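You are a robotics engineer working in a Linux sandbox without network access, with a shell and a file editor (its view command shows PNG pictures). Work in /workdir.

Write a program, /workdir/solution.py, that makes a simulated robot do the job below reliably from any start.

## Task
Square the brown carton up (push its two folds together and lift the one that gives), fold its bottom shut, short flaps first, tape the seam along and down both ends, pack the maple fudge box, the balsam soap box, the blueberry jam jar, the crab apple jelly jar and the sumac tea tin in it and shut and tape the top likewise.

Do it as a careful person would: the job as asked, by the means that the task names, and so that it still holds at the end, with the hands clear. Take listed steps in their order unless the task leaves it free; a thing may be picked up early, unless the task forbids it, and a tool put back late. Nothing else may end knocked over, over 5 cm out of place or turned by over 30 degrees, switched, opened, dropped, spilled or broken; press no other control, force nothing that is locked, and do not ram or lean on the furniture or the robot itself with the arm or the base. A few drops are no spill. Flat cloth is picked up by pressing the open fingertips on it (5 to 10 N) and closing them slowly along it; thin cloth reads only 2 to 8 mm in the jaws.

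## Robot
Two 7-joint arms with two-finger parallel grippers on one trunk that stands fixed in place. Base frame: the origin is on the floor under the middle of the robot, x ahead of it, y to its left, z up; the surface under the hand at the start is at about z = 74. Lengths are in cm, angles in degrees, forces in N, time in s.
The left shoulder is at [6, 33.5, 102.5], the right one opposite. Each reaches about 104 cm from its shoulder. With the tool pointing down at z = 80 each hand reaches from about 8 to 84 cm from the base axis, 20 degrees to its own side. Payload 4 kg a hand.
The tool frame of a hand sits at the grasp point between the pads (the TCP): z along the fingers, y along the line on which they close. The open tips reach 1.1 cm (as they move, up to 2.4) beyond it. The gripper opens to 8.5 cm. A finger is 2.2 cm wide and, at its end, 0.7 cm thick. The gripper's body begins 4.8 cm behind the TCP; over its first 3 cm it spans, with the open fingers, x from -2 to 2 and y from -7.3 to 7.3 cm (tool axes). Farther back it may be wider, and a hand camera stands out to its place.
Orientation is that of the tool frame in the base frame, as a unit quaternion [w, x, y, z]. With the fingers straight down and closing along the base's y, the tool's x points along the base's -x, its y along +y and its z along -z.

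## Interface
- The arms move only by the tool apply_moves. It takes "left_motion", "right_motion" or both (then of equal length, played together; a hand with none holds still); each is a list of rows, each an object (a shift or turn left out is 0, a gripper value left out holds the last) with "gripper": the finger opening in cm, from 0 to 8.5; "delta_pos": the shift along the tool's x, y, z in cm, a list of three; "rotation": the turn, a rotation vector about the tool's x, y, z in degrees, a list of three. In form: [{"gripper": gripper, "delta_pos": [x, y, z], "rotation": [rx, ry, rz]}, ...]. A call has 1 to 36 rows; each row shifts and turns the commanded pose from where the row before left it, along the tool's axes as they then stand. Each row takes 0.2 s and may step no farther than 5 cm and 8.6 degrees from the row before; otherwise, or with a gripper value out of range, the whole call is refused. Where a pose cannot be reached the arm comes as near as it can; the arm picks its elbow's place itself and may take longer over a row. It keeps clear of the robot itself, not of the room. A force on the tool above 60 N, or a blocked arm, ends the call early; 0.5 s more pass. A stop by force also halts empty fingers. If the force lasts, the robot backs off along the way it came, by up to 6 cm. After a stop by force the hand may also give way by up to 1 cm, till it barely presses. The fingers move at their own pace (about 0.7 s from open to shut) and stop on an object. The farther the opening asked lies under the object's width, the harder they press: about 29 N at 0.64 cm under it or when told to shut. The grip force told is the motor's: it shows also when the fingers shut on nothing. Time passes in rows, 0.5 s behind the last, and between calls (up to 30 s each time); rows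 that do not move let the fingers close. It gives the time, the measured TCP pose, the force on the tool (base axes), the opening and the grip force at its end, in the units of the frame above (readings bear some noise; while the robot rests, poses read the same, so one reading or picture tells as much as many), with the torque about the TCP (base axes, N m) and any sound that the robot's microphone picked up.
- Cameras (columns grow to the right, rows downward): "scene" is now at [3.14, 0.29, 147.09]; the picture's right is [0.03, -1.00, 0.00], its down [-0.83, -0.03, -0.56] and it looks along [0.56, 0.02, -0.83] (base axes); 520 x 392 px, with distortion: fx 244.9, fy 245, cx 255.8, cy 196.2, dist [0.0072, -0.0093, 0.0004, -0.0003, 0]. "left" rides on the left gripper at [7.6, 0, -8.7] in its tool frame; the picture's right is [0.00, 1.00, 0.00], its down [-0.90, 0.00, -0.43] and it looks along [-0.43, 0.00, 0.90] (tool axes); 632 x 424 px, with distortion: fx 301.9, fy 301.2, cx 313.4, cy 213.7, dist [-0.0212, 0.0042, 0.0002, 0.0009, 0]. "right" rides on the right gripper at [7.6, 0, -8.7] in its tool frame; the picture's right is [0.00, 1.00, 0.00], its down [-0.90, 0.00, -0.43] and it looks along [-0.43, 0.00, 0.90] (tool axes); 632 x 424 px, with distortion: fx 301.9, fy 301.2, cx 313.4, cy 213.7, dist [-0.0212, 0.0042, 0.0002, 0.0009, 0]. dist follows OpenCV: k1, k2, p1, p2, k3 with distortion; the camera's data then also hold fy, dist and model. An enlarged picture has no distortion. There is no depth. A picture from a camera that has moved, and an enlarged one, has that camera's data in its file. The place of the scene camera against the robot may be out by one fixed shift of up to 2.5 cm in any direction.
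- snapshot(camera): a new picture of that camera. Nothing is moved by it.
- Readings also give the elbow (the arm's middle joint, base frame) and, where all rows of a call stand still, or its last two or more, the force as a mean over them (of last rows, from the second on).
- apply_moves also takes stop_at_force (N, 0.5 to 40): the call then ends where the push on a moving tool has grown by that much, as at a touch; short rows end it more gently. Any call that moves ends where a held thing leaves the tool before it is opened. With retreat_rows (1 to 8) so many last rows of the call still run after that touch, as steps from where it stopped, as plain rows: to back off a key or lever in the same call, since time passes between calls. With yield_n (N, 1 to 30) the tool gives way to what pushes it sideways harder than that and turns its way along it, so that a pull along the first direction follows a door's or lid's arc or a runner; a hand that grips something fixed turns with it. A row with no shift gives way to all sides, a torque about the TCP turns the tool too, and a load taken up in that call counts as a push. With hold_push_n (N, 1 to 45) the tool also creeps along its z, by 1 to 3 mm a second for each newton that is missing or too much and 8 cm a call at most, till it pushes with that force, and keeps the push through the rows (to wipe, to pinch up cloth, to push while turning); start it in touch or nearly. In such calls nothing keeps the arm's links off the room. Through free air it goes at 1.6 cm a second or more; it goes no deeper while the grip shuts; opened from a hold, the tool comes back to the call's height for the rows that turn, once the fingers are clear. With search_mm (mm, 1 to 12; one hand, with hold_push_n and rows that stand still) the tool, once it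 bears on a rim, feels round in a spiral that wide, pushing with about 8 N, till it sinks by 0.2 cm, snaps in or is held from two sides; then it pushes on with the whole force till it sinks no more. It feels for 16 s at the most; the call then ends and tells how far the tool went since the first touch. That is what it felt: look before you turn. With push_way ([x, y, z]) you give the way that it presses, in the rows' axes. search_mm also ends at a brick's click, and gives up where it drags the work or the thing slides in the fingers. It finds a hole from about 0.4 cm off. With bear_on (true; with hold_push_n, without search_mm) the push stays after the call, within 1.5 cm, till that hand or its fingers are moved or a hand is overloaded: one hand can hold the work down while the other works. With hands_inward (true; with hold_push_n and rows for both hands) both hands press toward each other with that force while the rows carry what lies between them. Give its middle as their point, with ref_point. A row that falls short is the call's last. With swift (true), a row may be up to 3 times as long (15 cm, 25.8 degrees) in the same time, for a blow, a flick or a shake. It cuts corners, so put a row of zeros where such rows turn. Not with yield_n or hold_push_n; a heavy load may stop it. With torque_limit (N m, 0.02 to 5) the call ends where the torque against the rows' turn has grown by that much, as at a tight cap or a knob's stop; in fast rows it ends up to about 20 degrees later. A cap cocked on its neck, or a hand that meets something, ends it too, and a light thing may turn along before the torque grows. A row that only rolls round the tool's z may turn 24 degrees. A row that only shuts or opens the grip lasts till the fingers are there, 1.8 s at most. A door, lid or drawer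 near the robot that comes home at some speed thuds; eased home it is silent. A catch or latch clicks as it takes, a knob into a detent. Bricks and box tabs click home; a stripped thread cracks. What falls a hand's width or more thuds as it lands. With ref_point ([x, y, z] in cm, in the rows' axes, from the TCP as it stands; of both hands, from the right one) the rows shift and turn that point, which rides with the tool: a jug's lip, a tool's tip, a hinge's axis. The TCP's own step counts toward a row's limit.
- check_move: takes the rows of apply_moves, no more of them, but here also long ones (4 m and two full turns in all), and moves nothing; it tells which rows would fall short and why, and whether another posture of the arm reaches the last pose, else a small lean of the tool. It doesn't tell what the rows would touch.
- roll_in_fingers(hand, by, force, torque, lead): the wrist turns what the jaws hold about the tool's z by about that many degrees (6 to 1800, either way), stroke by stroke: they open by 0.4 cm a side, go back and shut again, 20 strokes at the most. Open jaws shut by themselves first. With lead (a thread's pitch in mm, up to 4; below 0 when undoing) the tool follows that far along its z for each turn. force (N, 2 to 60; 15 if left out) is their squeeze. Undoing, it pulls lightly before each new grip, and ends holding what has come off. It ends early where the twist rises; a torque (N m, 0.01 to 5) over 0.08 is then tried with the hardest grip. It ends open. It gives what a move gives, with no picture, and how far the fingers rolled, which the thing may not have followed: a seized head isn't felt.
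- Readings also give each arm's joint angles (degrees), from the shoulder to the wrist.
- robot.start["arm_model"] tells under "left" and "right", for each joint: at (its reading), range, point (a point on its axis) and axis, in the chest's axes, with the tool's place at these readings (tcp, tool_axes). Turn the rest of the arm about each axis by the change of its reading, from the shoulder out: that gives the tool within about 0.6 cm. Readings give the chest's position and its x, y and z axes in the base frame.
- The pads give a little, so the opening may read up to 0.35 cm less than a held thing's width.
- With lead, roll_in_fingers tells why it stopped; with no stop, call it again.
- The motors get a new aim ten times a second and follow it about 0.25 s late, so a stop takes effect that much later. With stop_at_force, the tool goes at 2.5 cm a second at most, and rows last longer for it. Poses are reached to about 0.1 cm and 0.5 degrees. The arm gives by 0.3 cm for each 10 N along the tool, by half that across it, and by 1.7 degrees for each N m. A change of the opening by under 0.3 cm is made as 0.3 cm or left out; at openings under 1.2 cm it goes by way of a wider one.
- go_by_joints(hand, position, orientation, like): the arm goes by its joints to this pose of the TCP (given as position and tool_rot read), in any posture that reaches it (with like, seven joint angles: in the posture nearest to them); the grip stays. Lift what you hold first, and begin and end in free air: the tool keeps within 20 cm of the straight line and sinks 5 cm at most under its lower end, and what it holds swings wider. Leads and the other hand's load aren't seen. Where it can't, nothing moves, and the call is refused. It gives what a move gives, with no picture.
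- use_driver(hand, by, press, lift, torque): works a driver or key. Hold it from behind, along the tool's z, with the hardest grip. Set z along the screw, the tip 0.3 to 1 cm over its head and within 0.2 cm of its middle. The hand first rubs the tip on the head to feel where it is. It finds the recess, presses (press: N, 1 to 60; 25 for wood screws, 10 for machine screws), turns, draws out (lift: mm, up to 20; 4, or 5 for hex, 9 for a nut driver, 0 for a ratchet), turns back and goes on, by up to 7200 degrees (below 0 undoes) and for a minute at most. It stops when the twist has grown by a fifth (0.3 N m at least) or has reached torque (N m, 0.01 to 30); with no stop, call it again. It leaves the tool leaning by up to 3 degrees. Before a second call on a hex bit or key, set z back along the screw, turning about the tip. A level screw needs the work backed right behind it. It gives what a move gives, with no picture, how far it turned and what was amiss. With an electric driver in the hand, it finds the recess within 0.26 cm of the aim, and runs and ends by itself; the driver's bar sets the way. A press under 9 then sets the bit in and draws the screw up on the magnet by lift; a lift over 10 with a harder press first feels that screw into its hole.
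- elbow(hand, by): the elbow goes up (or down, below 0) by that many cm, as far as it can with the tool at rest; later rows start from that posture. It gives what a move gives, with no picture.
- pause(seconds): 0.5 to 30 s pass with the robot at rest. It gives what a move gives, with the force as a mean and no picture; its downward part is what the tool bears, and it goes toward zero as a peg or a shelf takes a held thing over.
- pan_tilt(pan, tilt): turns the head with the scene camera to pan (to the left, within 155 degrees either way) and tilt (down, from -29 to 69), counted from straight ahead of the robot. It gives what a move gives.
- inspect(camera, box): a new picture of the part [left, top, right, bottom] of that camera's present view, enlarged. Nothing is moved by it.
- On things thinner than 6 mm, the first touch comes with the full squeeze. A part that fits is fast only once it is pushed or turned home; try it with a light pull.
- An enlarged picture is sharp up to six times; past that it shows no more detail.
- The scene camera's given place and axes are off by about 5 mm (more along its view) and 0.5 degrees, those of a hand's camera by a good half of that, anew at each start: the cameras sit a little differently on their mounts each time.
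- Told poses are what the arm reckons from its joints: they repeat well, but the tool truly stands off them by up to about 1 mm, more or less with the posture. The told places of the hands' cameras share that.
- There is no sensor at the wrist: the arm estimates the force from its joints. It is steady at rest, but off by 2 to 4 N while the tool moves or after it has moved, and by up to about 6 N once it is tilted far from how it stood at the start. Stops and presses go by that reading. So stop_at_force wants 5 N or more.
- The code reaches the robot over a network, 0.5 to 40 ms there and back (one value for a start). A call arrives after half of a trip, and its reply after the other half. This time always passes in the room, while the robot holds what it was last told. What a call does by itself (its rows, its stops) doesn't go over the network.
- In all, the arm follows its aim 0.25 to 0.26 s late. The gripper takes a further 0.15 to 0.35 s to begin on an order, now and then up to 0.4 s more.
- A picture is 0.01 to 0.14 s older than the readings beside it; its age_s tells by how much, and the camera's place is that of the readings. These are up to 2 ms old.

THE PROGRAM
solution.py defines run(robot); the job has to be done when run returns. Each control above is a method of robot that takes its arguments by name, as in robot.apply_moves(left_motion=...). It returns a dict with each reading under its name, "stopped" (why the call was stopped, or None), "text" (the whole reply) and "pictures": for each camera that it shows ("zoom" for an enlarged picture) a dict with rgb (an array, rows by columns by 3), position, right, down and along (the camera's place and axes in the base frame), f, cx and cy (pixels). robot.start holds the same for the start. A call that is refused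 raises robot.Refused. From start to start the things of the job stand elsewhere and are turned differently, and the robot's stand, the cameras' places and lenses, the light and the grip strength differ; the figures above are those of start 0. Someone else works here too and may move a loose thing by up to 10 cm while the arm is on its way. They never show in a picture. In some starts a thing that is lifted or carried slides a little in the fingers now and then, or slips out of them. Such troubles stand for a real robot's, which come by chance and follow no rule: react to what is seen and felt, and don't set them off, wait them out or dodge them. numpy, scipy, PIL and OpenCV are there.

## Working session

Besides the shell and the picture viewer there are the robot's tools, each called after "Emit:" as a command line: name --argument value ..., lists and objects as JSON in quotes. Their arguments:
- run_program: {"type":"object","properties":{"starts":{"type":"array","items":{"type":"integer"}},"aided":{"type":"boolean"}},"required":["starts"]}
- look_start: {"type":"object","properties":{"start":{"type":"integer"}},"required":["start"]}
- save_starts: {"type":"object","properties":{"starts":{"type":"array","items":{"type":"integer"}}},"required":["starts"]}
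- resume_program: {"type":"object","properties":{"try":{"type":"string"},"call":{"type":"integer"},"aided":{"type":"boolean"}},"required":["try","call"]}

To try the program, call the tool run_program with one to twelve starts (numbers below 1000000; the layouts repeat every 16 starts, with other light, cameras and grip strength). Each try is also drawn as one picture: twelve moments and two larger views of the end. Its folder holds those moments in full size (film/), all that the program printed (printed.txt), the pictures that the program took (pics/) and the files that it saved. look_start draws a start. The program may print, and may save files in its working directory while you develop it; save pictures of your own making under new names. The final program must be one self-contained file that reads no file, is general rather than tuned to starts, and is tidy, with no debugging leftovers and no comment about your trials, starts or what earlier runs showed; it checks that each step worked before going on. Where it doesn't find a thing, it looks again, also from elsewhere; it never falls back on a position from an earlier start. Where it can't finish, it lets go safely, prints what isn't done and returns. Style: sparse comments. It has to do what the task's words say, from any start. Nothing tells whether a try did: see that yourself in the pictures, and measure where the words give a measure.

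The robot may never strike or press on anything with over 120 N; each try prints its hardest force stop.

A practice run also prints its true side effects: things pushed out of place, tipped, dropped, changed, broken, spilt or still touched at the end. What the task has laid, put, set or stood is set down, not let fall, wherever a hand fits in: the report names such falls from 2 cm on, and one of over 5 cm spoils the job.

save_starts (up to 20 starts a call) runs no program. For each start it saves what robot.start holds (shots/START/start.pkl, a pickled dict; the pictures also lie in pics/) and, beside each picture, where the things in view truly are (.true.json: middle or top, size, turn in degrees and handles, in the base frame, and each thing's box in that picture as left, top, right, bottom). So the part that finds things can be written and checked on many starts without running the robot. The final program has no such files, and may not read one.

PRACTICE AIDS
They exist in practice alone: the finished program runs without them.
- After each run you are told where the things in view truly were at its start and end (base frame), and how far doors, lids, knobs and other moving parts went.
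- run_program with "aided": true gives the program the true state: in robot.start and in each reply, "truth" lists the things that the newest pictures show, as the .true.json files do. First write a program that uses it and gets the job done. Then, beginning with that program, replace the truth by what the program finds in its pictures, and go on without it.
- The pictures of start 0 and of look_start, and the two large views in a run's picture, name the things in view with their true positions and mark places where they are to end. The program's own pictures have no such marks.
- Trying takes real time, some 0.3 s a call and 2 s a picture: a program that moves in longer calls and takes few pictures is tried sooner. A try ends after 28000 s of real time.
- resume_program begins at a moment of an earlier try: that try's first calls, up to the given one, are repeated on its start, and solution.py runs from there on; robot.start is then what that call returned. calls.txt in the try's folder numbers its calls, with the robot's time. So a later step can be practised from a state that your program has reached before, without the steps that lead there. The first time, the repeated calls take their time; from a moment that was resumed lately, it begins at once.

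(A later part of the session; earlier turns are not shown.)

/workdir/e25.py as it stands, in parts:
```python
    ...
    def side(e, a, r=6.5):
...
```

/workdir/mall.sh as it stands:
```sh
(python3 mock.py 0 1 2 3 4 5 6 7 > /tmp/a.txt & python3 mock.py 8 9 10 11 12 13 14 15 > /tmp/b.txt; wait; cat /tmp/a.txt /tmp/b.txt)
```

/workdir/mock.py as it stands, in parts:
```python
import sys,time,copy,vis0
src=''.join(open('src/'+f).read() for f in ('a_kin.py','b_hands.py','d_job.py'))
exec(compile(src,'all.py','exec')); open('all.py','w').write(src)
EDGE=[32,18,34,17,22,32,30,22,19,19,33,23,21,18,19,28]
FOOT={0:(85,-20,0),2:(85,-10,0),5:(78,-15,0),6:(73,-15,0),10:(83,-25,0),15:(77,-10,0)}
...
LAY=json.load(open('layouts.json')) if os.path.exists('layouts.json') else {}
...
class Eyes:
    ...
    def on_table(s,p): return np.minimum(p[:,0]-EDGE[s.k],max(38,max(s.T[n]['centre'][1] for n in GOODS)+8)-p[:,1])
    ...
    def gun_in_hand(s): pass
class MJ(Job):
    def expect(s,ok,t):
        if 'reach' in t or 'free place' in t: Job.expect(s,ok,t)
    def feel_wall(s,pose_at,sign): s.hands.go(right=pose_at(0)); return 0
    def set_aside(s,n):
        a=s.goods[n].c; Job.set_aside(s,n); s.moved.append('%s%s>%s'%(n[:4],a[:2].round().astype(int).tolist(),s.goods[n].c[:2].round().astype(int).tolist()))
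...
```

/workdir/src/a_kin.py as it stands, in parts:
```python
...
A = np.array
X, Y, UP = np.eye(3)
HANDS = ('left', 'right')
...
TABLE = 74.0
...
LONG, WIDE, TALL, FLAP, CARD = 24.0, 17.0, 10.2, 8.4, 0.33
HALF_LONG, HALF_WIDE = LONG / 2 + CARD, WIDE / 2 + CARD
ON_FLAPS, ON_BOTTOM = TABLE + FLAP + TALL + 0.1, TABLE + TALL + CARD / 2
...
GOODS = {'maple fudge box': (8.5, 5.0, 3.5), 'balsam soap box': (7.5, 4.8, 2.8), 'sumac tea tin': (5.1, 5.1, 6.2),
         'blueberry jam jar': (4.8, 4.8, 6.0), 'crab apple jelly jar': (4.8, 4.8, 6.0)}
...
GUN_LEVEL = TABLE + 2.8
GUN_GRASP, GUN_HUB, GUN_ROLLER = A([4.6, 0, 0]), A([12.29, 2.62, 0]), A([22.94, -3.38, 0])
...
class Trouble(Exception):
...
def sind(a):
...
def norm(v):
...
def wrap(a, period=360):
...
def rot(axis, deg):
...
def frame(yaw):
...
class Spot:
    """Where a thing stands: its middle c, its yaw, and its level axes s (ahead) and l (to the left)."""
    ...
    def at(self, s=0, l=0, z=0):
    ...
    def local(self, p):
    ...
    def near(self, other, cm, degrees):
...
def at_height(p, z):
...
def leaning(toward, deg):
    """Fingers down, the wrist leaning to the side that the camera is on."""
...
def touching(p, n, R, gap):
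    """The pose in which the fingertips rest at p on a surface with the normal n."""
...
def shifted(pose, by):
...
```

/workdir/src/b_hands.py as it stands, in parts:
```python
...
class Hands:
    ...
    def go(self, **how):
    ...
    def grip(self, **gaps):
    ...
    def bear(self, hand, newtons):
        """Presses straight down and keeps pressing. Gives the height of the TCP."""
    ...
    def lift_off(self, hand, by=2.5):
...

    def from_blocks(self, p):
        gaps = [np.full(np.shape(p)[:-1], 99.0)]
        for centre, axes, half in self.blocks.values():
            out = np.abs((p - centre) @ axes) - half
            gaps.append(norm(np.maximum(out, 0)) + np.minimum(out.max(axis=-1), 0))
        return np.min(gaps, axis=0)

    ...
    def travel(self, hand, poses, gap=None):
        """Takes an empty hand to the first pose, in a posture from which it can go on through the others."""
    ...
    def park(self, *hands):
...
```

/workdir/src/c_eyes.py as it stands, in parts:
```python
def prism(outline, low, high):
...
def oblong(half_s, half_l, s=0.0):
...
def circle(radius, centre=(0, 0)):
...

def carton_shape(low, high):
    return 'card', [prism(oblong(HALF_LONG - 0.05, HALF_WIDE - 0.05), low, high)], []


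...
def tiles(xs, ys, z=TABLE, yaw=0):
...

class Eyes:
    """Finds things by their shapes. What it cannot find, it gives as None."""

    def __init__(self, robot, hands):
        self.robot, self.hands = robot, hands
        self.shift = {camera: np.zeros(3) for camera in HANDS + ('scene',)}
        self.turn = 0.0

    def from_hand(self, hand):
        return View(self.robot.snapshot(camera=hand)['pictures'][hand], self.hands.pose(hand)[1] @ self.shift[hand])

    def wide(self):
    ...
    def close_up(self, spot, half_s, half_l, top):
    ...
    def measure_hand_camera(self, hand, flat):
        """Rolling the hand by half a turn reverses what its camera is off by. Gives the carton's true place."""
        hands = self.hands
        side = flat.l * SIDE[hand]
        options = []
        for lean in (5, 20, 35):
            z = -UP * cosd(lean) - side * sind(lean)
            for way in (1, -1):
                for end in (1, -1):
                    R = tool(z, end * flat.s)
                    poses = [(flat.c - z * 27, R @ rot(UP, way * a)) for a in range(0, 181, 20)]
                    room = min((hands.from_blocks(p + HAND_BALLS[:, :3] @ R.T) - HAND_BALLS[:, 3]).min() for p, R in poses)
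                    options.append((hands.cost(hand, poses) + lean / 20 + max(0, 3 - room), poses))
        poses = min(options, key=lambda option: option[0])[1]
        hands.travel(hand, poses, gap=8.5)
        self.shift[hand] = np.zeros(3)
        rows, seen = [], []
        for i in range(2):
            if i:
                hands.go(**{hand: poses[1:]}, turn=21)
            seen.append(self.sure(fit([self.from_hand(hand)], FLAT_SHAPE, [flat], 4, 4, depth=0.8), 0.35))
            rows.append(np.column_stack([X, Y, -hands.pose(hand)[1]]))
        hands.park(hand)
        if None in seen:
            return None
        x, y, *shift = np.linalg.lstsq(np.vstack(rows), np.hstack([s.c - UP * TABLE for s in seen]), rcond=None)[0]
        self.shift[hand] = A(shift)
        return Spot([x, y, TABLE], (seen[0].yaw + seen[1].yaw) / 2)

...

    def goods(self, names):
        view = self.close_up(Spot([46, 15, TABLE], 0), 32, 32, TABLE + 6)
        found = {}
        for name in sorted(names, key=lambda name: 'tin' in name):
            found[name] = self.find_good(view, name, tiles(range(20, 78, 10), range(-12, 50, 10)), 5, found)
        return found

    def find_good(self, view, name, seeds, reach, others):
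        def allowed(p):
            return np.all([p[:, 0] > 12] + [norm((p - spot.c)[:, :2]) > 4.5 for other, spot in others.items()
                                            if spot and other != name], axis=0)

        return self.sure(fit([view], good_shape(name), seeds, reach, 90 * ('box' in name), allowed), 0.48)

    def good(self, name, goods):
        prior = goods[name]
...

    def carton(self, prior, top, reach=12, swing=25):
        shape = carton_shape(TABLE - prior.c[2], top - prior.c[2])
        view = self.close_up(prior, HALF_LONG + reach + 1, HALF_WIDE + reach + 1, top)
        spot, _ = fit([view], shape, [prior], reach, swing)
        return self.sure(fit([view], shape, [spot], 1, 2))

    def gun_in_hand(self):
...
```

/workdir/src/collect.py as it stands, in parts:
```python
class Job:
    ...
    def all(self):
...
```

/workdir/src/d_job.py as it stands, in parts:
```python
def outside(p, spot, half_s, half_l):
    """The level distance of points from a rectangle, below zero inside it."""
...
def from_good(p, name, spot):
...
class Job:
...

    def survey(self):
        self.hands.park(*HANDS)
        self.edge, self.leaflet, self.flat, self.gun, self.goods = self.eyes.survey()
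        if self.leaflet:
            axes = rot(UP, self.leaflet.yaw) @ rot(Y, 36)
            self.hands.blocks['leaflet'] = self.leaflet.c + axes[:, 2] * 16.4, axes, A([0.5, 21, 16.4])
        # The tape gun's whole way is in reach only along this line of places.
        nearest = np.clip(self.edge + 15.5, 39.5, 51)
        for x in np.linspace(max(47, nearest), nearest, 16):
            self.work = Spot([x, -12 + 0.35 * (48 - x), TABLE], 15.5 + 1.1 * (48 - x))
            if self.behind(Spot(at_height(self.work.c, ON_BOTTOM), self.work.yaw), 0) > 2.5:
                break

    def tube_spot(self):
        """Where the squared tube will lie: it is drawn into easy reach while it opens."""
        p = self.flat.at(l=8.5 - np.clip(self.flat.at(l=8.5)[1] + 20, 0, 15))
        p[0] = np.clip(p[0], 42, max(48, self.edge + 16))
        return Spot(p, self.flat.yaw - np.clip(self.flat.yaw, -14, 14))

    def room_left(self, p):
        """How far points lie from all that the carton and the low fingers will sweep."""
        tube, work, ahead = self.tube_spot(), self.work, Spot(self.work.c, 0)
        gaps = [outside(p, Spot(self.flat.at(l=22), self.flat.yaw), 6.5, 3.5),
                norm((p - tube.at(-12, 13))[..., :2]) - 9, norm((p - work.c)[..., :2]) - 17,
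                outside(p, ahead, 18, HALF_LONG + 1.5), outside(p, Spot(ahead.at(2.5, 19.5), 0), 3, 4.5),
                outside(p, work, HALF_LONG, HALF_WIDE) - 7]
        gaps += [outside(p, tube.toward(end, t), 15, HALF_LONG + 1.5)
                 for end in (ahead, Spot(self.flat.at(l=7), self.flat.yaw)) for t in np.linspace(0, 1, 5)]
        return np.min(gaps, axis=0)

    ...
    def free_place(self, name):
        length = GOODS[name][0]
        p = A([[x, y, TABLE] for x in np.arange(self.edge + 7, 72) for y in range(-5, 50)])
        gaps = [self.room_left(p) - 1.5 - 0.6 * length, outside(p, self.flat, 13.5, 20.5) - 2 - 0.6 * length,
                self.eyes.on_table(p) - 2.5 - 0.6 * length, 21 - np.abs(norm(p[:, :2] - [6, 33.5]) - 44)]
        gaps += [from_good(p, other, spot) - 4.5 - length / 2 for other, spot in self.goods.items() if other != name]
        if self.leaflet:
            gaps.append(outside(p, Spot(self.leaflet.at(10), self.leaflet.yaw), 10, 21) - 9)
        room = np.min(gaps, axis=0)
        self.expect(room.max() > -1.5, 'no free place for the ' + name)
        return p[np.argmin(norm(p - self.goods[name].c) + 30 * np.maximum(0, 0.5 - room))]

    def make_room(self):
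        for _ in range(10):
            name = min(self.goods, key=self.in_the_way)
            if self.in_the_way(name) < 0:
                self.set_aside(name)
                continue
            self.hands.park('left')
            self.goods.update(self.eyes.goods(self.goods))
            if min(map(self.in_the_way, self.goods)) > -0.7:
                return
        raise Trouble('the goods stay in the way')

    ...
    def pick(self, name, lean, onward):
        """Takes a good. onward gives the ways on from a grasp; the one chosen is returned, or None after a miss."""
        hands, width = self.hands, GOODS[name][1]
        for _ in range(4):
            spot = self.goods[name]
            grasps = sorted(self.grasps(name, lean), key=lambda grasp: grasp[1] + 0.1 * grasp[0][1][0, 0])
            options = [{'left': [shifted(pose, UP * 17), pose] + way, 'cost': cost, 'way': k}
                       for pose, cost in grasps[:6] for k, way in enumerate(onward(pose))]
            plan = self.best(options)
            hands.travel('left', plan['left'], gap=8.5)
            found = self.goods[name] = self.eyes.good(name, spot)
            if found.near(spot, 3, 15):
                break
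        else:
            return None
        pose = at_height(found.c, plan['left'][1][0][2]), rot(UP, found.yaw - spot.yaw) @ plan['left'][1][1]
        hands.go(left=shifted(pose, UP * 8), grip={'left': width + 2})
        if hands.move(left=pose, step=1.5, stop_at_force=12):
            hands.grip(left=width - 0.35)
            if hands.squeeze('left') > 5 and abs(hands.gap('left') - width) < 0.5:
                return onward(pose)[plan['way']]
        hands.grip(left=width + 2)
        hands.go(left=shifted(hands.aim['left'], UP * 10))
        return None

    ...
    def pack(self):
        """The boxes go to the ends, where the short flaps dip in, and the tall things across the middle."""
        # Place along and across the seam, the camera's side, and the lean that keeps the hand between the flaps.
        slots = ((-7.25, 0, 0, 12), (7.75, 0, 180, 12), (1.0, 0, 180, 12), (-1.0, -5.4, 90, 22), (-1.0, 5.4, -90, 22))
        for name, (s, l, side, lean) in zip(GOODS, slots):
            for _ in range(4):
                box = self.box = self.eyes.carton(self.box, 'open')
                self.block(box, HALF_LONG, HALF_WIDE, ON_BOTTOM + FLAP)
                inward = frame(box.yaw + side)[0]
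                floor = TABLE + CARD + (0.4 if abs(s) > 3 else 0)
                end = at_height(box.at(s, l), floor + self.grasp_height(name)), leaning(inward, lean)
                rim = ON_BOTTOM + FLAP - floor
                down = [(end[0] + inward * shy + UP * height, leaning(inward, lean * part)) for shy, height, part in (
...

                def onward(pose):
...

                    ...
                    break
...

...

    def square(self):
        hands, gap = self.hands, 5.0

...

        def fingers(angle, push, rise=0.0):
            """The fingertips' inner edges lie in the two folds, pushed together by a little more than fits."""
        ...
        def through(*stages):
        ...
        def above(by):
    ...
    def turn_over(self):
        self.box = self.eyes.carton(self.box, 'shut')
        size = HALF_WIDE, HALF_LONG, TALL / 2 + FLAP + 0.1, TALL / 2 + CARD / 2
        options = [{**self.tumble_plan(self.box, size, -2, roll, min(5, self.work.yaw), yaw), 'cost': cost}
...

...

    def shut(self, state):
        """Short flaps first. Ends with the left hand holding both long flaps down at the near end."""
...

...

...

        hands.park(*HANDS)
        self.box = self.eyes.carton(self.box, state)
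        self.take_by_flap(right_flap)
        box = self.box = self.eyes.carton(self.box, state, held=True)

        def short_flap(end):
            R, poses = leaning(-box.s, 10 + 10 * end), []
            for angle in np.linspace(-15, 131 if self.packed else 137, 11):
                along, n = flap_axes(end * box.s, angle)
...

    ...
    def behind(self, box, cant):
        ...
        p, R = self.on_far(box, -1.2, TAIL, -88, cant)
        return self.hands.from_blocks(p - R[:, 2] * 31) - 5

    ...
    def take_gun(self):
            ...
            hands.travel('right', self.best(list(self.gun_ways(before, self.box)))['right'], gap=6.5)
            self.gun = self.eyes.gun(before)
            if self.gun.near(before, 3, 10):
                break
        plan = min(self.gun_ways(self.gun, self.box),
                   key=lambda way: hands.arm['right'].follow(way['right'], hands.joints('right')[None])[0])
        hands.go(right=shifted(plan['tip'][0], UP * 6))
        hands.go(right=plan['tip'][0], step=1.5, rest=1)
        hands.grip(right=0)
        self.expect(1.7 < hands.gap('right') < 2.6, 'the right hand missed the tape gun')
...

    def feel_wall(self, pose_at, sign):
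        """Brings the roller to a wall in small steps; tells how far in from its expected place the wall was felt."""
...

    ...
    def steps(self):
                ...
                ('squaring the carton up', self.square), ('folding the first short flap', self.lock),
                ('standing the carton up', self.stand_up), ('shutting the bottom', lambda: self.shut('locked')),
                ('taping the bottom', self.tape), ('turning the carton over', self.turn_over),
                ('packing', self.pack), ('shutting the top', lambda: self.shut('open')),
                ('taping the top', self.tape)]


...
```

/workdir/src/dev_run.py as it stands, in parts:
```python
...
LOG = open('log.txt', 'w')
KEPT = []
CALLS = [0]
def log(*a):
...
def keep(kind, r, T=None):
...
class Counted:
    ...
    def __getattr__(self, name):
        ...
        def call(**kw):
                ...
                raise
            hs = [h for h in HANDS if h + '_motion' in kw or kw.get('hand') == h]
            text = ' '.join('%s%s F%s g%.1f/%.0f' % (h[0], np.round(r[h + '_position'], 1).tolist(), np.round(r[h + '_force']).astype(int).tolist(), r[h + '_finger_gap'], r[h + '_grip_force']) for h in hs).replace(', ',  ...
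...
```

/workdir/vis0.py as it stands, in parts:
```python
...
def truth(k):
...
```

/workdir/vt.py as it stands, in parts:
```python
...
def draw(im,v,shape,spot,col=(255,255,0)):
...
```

```bash
cd /workdir && export OMP_NUM_THREADS=1 && python3 - <<'E'
s=open('src/c_eyes.py').read()
def rep(a,b):
    global s
    assert s.count(a)==1,(s.count(a),a)
    s=s.replace(a,b)
rep('''def carton_shape(low, high):
    return 'card', [prism(oblong(HALF_LONG - 0.05, HALF_WIDE - 0.05), low, high)], []
''','''def carton_shape(low, high, shear):
    return 'card', [prism([(s + l * sind(shear), l) for s, l in oblong(HALF_LONG - 0.08, HALF_WIDE)], low, high)], []
''')
rep('''        shape = carton_shape(TABLE - prior.c[2], top - prior.c[2])
        view = self.close_up(prior, HALF_LONG + reach + 1, HALF_WIDE + reach + 1, top)
        spot, _ = fit([view], shape, [prior], reach, swing)
        return self.sure(fit([view], shape, [spot], 1, 2))
''','''        shapes = [carton_shape(TABLE - prior.c[2], top - prior.c[2], shear) for shear in range(-6, 7, 2)]
        spot, _ = fit([self.close_up(prior, HALF_LONG + 13, HALF_WIDE + 13, top)], shapes[3], [prior], 12, 35)
        view = self.close_up(spot, HALF_LONG + 4, HALF_WIDE + 4, top)
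        return self.sure(max((fit([view], shape, [spot], 1.5, 3) for shape in shapes), key=lambda f: f[1]), 0.4)
''')
rep("def carton(self, prior, top, reach=12, swing=25):","def carton(self, prior, top):")
rep('''    def from_hand(self, hand):''','''    def face(self, pan):
        if pan != self.pan:
            self.pan = pan
            self.robot.pan_tilt(pan=pan, tilt=57)
            self.wide()

    def seek(self, look, what):
        """Looks again with the head turned where the first look fails."""
        for pan in (-5, 12, -22):
            self.face(pan)
            found = look()
            if found:
                break
        self.face(-5)
        if not found:
            raise Trouble(what + ' is not to be seen')
        return found

    def from_hand(self, hand):''')
rep("        self.turn = 0.0\n\n","        self.turn, self.pan = 0.0, None\n\n")
rep('''    def goods(self, names):
        view = self.close_up(Spot([46, 15, TABLE], 0), 32, 32, TABLE + 6)
        found = {}
        for name in sorted(names, key=lambda name: 'tin' in name):
            found[name] = self.find_good(view, name, tiles(range(20, 78, 10), range(-12, 50, 10)), 5, found)
        return found
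''','''    def goods(self, names):
        """What the head does not see, the left hand looks for from above."""
        found = dict.fromkeys(names)
        for place in (None, (40, 25), (55, 5), (35, 0)):
            missing = sorted((name for name in names if not found[name]), key=lambda name: 'tin' in name)
            if missing and place:
                self.hands.travel('left', [(A([*place, 106.0]), leaning(-X, 0))], gap=8.5)
            if missing:
                view = self.from_hand('left') if place else self.close_up(Spot([46, 15, TABLE], 0), 32, 32, TABLE + 6)
            for name in missing:
                found[name] = self.find_good(view, name, tiles(range(20, 78, 10), range(-12, 50, 10)), 5, found)
        if not all(found.values()):
            raise Trouble('the %s is not to be seen' % next(name for name in names if not found[name]))
        return found
''')
rep('''            return np.all([p[:, 0] > 12] + [norm((p - spot.c)[:, :2]) > 4.5 for other, spot in others.items()
                                            if spot and other != name], axis=0)
''','''            gaps = [norm((p - spot.c)[:, :2]) - 4.5 for other, spot in others.items() if spot and other != name]
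            return np.min(gaps + [self.hands.from_blocks(p)], axis=0) > 0
''')
open('src/c_eyes.py','w').write(s)

s=open('src/d_job.py').read()
rep('''        self.hands.park(*HANDS)
        self.edge, self.leaflet, self.flat, self.gun, self.goods = self.eyes.survey()
        if self.leaflet:
            axes = rot(UP, self.leaflet.yaw) @ rot(Y, 36)
            self.hands.blocks['leaflet'] = self.leaflet.c + axes[:, 2] * 16.4, axes, A([0.5, 21, 16.4])
''','''        eyes = self.eyes
        self.hands.park(*HANDS)
        eyes.face(-5)
        self.find_leaflet()
        self.flat = eyes.seek(eyes.measure_cameras, 'the flat carton')
        self.block(self.flat, TALL / 2 + FLAP, (LONG + WIDE) / 2, TABLE + 1.3)
        self.find_leaflet()
        self.gun = eyes.seek(eyes.gun_from_above, 'the tape gun')
        self.goods = eyes.goods(GOODS)
        self.borders = eyes.borders([self.flat, *self.goods.values()])
        self.edge = self.borders[0].at(l=-12)[0]
''')
rep('''    def survey(self):''','''    def find_leaflet(self):
        self.leaflet = self.eyes.leaflet()
        if self.leaflet:
            axes = rot(UP, self.leaflet.yaw) @ rot(Y, 36)
            self.hands.blocks['leaflet'] = self.leaflet.at(-0.7) + axes[:, 2] * 16.4, axes, A([0.5, 21, 16.4])

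    def find_goods(self):
        self.hands.park('left')
        self.goods = self.eyes.goods(self.goods)

    def find_carton(self, shut=False):
        top = self.box.c[2] + (CARD / 2 if shut else FLAP)
        self.box = self.eyes.seek(lambda: self.eyes.carton(self.box, top), 'the carton')
        self.block(self.box, HALF_LONG, HALF_WIDE, top)
        return self.box

    def survey(self):''')
rep('''    def tube_spot(self):
        """Where the squared tube will lie: it is drawn into easy reach while it opens."""
        p = self.flat.at(l=8.5 - np.clip(self.flat.at(l=8.5)[1] + 20, 0, 15))
        p[0] = np.clip(p[0], 42, max(48, self.edge + 16))
        return Spot(p, self.flat.yaw - np.clip(self.flat.yaw, -14, 14))
''','''    def shift_needed(self):
        """How far the flat carton has to go to the left for the right hand to fit in beside the tape gun."""
        corners = np.vstack([prism(circle(5.35, GUN_HUB), 0, 0), prism(oblong(6.4, 1.1), 0, 0), [GUN_ROLLER]])
        s, l, _ = self.flat.local(self.gun.c + corners @ rot(UP, self.gun.yaw).T).T
        return max(l[np.abs(s) < 7.5] + 26.5, default=0)

    def tube_spot(self):
        """Where the squared tube will lie: it is drawn into easy reach while it opens."""
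        p = self.flat.at(l=8.5 - np.clip(self.flat.at(l=8.5)[1] + 20, 0, 15))
        p[0] = np.clip(p[0], 42, max(48, self.edge + 16))
        tube = Spot(p, self.flat.yaw - np.clip(self.flat.yaw, -14, 14))
        room = self.hands.from_blocks(A([tube.at(TALL / 2 + FLAP, l) for l in (-13, 13)]), 'leaflet').min()
        return Spot(tube.at(-np.clip(2.5 - room, 0, 6)), tube.yaw)
''')
rep('''        gaps = [outside(p, Spot(self.flat.at(l=22), self.flat.yaw), 6.5, 3.5),''','''        flat = Spot(self.flat.at(l=max(0, self.shift_needed())), self.flat.yaw)
        gaps = [outside(p, Spot(flat.at(l=22), flat.yaw), 6.5, 3.5),''')
rep("for end in (ahead, Spot(self.flat.at(l=7), self.flat.yaw))","for end in (ahead, Spot(flat.at(l=7), flat.yaw))")
rep("self.eyes.on_table(p) - 2.5 - 0.6 * length, 21","21")
rep('''        gaps += [from_good(p, other, spot) - 4.5''','''        gaps += [side.local(p)[:, 0] - 2.5 - 0.6 * length for side in self.borders]
        gaps += [from_good(p, other, spot) - 4.5''')
rep('''            self.hands.park('left')
            self.goods.update(self.eyes.goods(self.goods))
            if min''','''            self.find_goods()
            if min''')
rep('''            found = self.goods[name] = self.eyes.good(name, spot)
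            if found.near(spot, 3, 15):
                break
''','''            found = self.eyes.good(name, self.goods)
            if not found:
                return None
            self.goods[name] = found
            if found.near(spot, 3, 15):
                break
''')
rep("hands.grip(left=width - 0.35)","hands.grip(left=width - 0.5)")
rep('''        else:
            self.hands.park('left')
            self.goods.update(self.eyes.goods(self.goods))
''','''        else:
            self.find_goods()
''')
rep('''                box = self.box = self.eyes.carton(self.box, 'open')
                self.block(box, HALF_LONG, HALF_WIDE, ON_BOTTOM + FLAP)
''','''                box = self.find_carton()
''')
rep('''                self.hands.park('left')
                self.goods.update(self.eyes.goods(self.goods))
            else:''','''                self.find_goods()
            else:''')
rep('''        for _ in range(4):
            plan = through(above(17), above(0), fingers(45, 0), fingers(90, 0))
            for hand in HANDS:
                hands.travel(hand, plan[hand], gap=8.5)
            before, self.flat = self.flat, self.eyes.flat(self.flat)
            if self.flat.near(before, 3, 6):
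                break
''','''        for _ in range(4):
            if self.shift_needed() > 0.5:
                self.shift_flat(self.shift_needed())
            plan = through(above(17), above(0), fingers(45, 0), fingers(90, 0))
            for hand in HANDS:
                hands.travel(hand, plan[hand], gap=8.5)
            found = self.eyes.flat(self.flat)
            if found and found.near(self.flat, 1.5, 4):
                self.flat = found
                break
            hands.park(*HANDS)
            self.flat = self.eyes.seek(self.eyes.flat_from_above, 'the flat carton')
            self.make_room()
        else:
            raise Trouble('the flat carton does not stay in its place')
''')
rep('''    def square(self):''','''    def shift_flat(self, by):
        hands, flat = self.hands, self.flat
        down = touching(flat.at(z=1.1), UP, leaning(-flat.l, 10), 8.5)
        slid = shifted(down, flat.l * by - UP * 0.7)
        hands.travel('right', [shifted(down, UP * 12), down, slid], gap=8.5)
        hands.go(right=shifted(down, UP * 0.3), step=2)
        hands.bear('right', 10)
        hands.go(right=shifted(hands.aim['right'], flat.l * by), step=0.5, hold_push_n=10)
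        hands.lift_off('right', 4)
        hands.park('right')
        self.flat = self.eyes.seek(self.eyes.flat_from_above, 'the flat carton')

    def square(self):''')
rep("        self.box = self.eyes.carton(self.box, 'shut')\n","        self.find_carton(shut=True)\n")
rep('''        self.box = self.eyes.carton(self.box, 'open')
        if not self.box.near''','''        if not self.find_carton().near''')
rep("def shut(self, state):","def shut(self):")
rep("        self.box = self.eyes.carton(self.box, state)\n","        self.find_carton()\n")
rep("box = self.box = self.eyes.carton(self.box, state, held=True)","box = self.find_carton()")
rep("lambda: self.shut('locked')","self.shut"); rep("lambda: self.shut('open')","self.shut")
rep("np.linspace(-15, 131 if self.packed else 137, 11)","np.linspace(-15, 135 if self.packed and end < 0 else 138, 11)")
rep('''            self.gun = self.eyes.gun(before)
            if self.gun.near(before, 3, 10):
                break
''','''            self.gun = self.eyes.gun(before)
            if self.gun and self.gun.near(before, 3, 10):
                break
            hands.park('right')
            self.gun = self.eyes.seek(self.eyes.gun_from_above, 'the tape gun')
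        else:
            raise Trouble('the tape gun does not stay in its place')
''')
open('src/d_job.py','w').write(s)

s=open('src/b_hands.py').read()
rep('''    def from_blocks(self, p):
        gaps = [np.full(np.shape(p)[:-1], 99.0)]
        for centre, axes, half in self.blocks.values():
''','''    def from_blocks(self, p, only=None):
        gaps = [np.full(np.shape(p)[:-1], 99.0)]
        for centre, axes, half in (block for name, block in self.blocks.items() if only in (None, name)):
''')
open('src/b_hands.py','w').write(s)
s=open('src/d_job.py').read()
rep("return self.hands.from_blocks(p - R[:, 2] * 31) - 5","return self.hands.from_blocks(p - R[:, 2] * 31, 'leaflet') - 5")
open('src/d_job.py','w').write(s)

s=open('src/dev_run.py').read()
rep('''            hs = [h for h''','''            if r.get('truth'):
                TT.update({t['name']: dict(t, call=CALLS[0]) for t in r['truth']})
            if name in ('snapshot', 'inspect'):
                keep([fr.name for fr in traceback.extract_stack()[:-1] if fr.name not in ('wide', 'close_up', 'from_hand', '<listcomp>')][-1], r)
                return r
            hs = [h for h''')
rep("KEPT = []","TT = {}")
open('src/dev_run.py','w').write(s)
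open('src/dev_check.py','w').write('''

def tspot(n, z=TABLE):
    T = TT
    if n not in T:
        return None
    t = T[n]
    if n == 'brown carton' and z == TABLE:
        f = Spot(at_height(t['centre'], TABLE), t['yaw'] + 90); return Spot(f.at(l=-8.5), f.yaw)
    if n == 'brown carton':
        g = lambda k: A(T[n + k]['centre']) if n + k in T and T[n + k]['call'] >= t['call'] - 2 else None
        f, yaw = g(''), t['yaw']
        if g(' back wall') is not None:
            return Spot(at_height((f + g(' back wall')) / 2, z), yaw)
        for k in (' left wall', ' right wall', ' left top flap', ' right top flap'):
            if g(k) is not None:
                s = frame(yaw)[0]
                return Spot(at_height(g(k) - s * 12 * np.sign((g(k) - f) @ s), z), yaw)
        return None
    if n == 'red tape gun':
        g = Spot(at_height(t['centre'], GUN_LEVEL), t['yaw']); return Spot(g.at(-8.9, -1.67), g.yaw)
    return Spot(at_height(t['centre'], TABLE), t['yaw'])


SCORE = [0]
_fit = fit


def fit(*a, **k):
    r = _fit(*a, **k); SCORE[0] = r[1]
    return r


def report(what, n, found, z=TABLE):
    t = tspot(n, z)
    if not found or not t:
        return log('EYE', CALLS[0], what, found and (found.c.round(1).tolist(), round(found.yaw)), 'score %.2f' % SCORE[0])
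    log('EYE', CALLS[0], what, found.c[:2].round(1).tolist(), round(found.yaw), 'err', (-found.local(t.c)).round(2).tolist(),
        '%.1f' % (wrap(found.yaw - t.yaw, 180) if 'jar' not in n and 'tin' not in n else 0), 'score %.2f' % SCORE[0])


def checked(method, thing):
    f = getattr(Eyes, method)

    def call(self, *a, **k):
        r = f(self, *a, **k)
        if method == 'find_good':
            report('good ' + a[1][:5], a[1], r)
        elif method == 'carton':
            report(method, thing, r, a[0].c[2])
        elif thing:
            report(method, thing, r)
        else:
            log('EYE', CALLS[0], method, [(x.c.round(1).tolist(), round(x.yaw)) for x in r] if isinstance(r, tuple) else
                (r.c.round(1).tolist(), round(r.yaw)) if isinstance(r, Spot) else r if r is None else np.round(r, 2), 'score %.2f' % SCORE[0])
        if method == 'measure_cameras':
            log('EYE shifts', {k: v.round(2).tolist() for k, v in self.shift.items()}, round(self.turn, 2))
        return r
    setattr(Eyes, method, call)


for _m, _t in (('flat_from_above', 'brown carton'), ('measure_hand_camera', 'brown carton'), ('measure_cameras', 'brown carton'), ('flat', 'brown carton'),
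               ('carton', 'brown carton'), ('find_good', ''), ('gun', 'red tape gun'), ('gun_from_above', 'red tape gun'), ('leaflet', ''), ('borders', ''), ('gun_in_hand', '')):
    checked(_m, _t)
''')

s=open('mock.py').read()
a=s.index('class Eyes:'); b=s.index('class MJ')
s=s[:a]+'''class Eyes(Eyes):
    def __init__(s,robot,hands):
        super().__init__(robot,hands); s.k=robot.k; T=s.T=vis0.truth(s.k); s.T.update(LAY.get(str(s.k),{}))
        c=T['brown carton']; y0=c['yaw']+90
        front=Spot(at_height(c['centre'],TABLE),y0); s.F=Spot(front.at(l=-8.5),y0)
        if 'red tape gun' in T: g=Spot(at_height(T['red tape gun']['centre'],GUN_LEVEL),T['red tape gun']['yaw'])
        else: g=Spot(at_height(front.c+[3,-42,0],GUN_LEVEL),y0+5)
        s.G=Spot(g.at(-8.5,-2.0),g.yaw)
    def face(s,p): pass
    def from_hand(s,h): pass
    def sure(s,f,l=0): return s.F
    def flat_from_above(s,depth=0): return s.F
    def leaflet(s):
        T=s.T
        if 'carton leaflet' in T: L=Spot(at_height(T['carton leaflet']['centre'],TABLE),T['carton leaflet']['yaw']+90); return Spot(L.at(-8.9),L.yaw)
        return Spot([*FOOT[s.k][:2],TABLE],0)
    def borders(s,th): return Spot([EDGE[s.k],0,TABLE],0),Spot([0,LEFT[s.k],TABLE],-90)
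    def goods(s,g): return g if g is not GOODS else {n:Spot(at_height(s.T[n]['centre'],TABLE),s.T[n]['yaw']) for n in GOODS}
    def good(s,n,g): return g[n]
    def flat(s,p): return p
    def gun(s,p): return p
    def gun_from_above(s): return s.G
    def carton(s,p,top): return p
    def gun_in_hand(s): return np.zeros(3)
def fit(*a,**k): return None
LEFT=[47,36,58,58,42,52,58,52,42,52,42,58,42,42,42,45]
'''+s[b:]
s=s.replace("('a_kin.py','b_hands.py','d_job.py')","('a_kin.py','b_hands.py','c_eyes.py','d_job.py')").replace("EDGE=[32,18,34,17,22,32,30,22,19,19,33,23,21,18,19,28]","EDGE=[32.5,18,32.5,18,23,33,27.5,23,18,18,32.5,22.5,22.5,18,18,28]")
s=s.replace("    def feel_wall(","    def shift_flat(s,by): s.eyes.F=Spot(s.flat.at(l=by),s.flat.yaw); s.moved.append('flat+%.1f'%by); Job.shift_flat(s,by)\n    def feel_wall(")
open('mock.py','w').write(s)
E
sed -i 's/hands.go(\*\*{hand: poses\[1:\]}, turn=21)/hands.go(**{hand: poses[1:]}, turn=8.5)/' src/c_eyes.py; time sh mall.sh
```

```text
0 ok work [ 48. -12.] 16 calls 276 rows 1962 swings 54 T~768 cpu 16 suma[41, 0]>[56, 17] blue[52, 8]>[66, 16] bals[66, 4]>[68, 27] flat+4.4
     shutting the bottom {'arms': -2.7}
1 ok work [ 47.  -11.6] 17 calls 282 rows 1972 swings 55 T~778 cpu 17 suma[54, -11]>[65, 9] mapl[46, -2]>[41, 17] crab[32, -8]>[25, 5] blue[21, -5]>[36, 7]
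2 ok work [ 48. -12.] 16 calls 241 rows 1851 swings 41 T~674 cpu 15 bals[62, 13]>[60, 19]
     shutting the bottom {'arms': -2.6}
3 ok work [ 47.  -11.6] 17 calls 238 rows 1777 swings 51 T~697 cpu 14
     packing {'-strain': -2.5}
4 ok work [ 47.  -11.6] 17 calls 279 rows 1961 swings 51 T~758 cpu 16 bals[58, 2]>[61, 13] suma[44, 0]>[31, 9] blue[35, 0]>[43, 25] mapl[46, 14]>[55, 24]
5 ok work [ 48.5 -12.2] 15 calls 241 rows 1852 swings 41 T~674 cpu 15 bals[65, -1]>[69, 20]
6 ok work [ 47.  -11.6] 17 calls 248 rows 1834 swings 49 T~706 cpu 14 bals[58, 16]>[66, 17]
7 ok work [ 47.  -11.6] 17 calls 249 rows 1804 swings 52 T~713 cpu 14 mapl[49, 8]>[40, 16]
     packing {'-strain': -2.5}
8 ok work [ 47.  -11.6] 17 calls 269 rows 1912 swings 51 T~742 cpu 16 suma[52, -2]>[63, 15] bals[61, 3]>[60, 26] mapl[51, 16]>[49, 20]
9 ok work [39.5 -9. ] 25 calls 263 rows 1910 swings 43 T~707 cpu 15 bals[47, 13]>[53, 22] suma[59, 11]>[62, 15] flat+5.2
     folding the first short flap {'-strain': -3.1}
     taping the bottom {'post': 0.2, '-strain': -5.7}
     turning the carton over {'-strain': -2.9}
     taping the top {'post': 0.2, '-strain': -5.8, 'leaf': 0.1}
10 ok work [ 48. -12.] 16 calls 257 rows 1979 swings 36 T~690 cpu 15 suma[53, -4]>[56, 17] blue[40, -1]>[40, 26] bals[62, 8]>[68, 18]
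11 ok work [ 47.  -11.6] 17 calls 254 rows 1849 swings 51 T~721 cpu 14 crab[38, 16]>[34, 18] flat+1.7
     folding the first short flap {'-strain': -2.3}
     packing {'-strain': -2.8}
12 ok work [ 47.  -11.6] 17 calls 254 rows 1797 swings 58 T~738 cpu 15 crab[49, 12]>[50, 18]
     taping the top {'leaf': -1.8}
13 ok work [ 47.  -11.6] 17 calls 256 rows 1917 swings 47 T~720 cpu 15 bals[47, 1]>[59, 14] suma[38, 4]>[43, 26]
14 ok work [39.5 -9. ] 25 calls 245 rows 1743 swings 55 T~710 cpu 14
     folding the first short flap {'-strain': -2.4}
     taping the bottom {'post': 0.2, '-strain': -5.7}
     turning the carton over {'-strain': -2.9}
     packing {'-strain': -3.1}
     taping the top {'post': 0.2, '-strain': -6.0}
15 ok work [ 47.  -11.6] 17 calls 248 rows 1775 swings 59 T~733 cpu 14 flat+0.6
real	2m1.975s
user	3m58.026s
sys	0m0.878s
```

```bash
cd /workdir && ./b.py eyes=real truth=2,3,4,5,6,7,8,9,10
```

```text
(no output)
```

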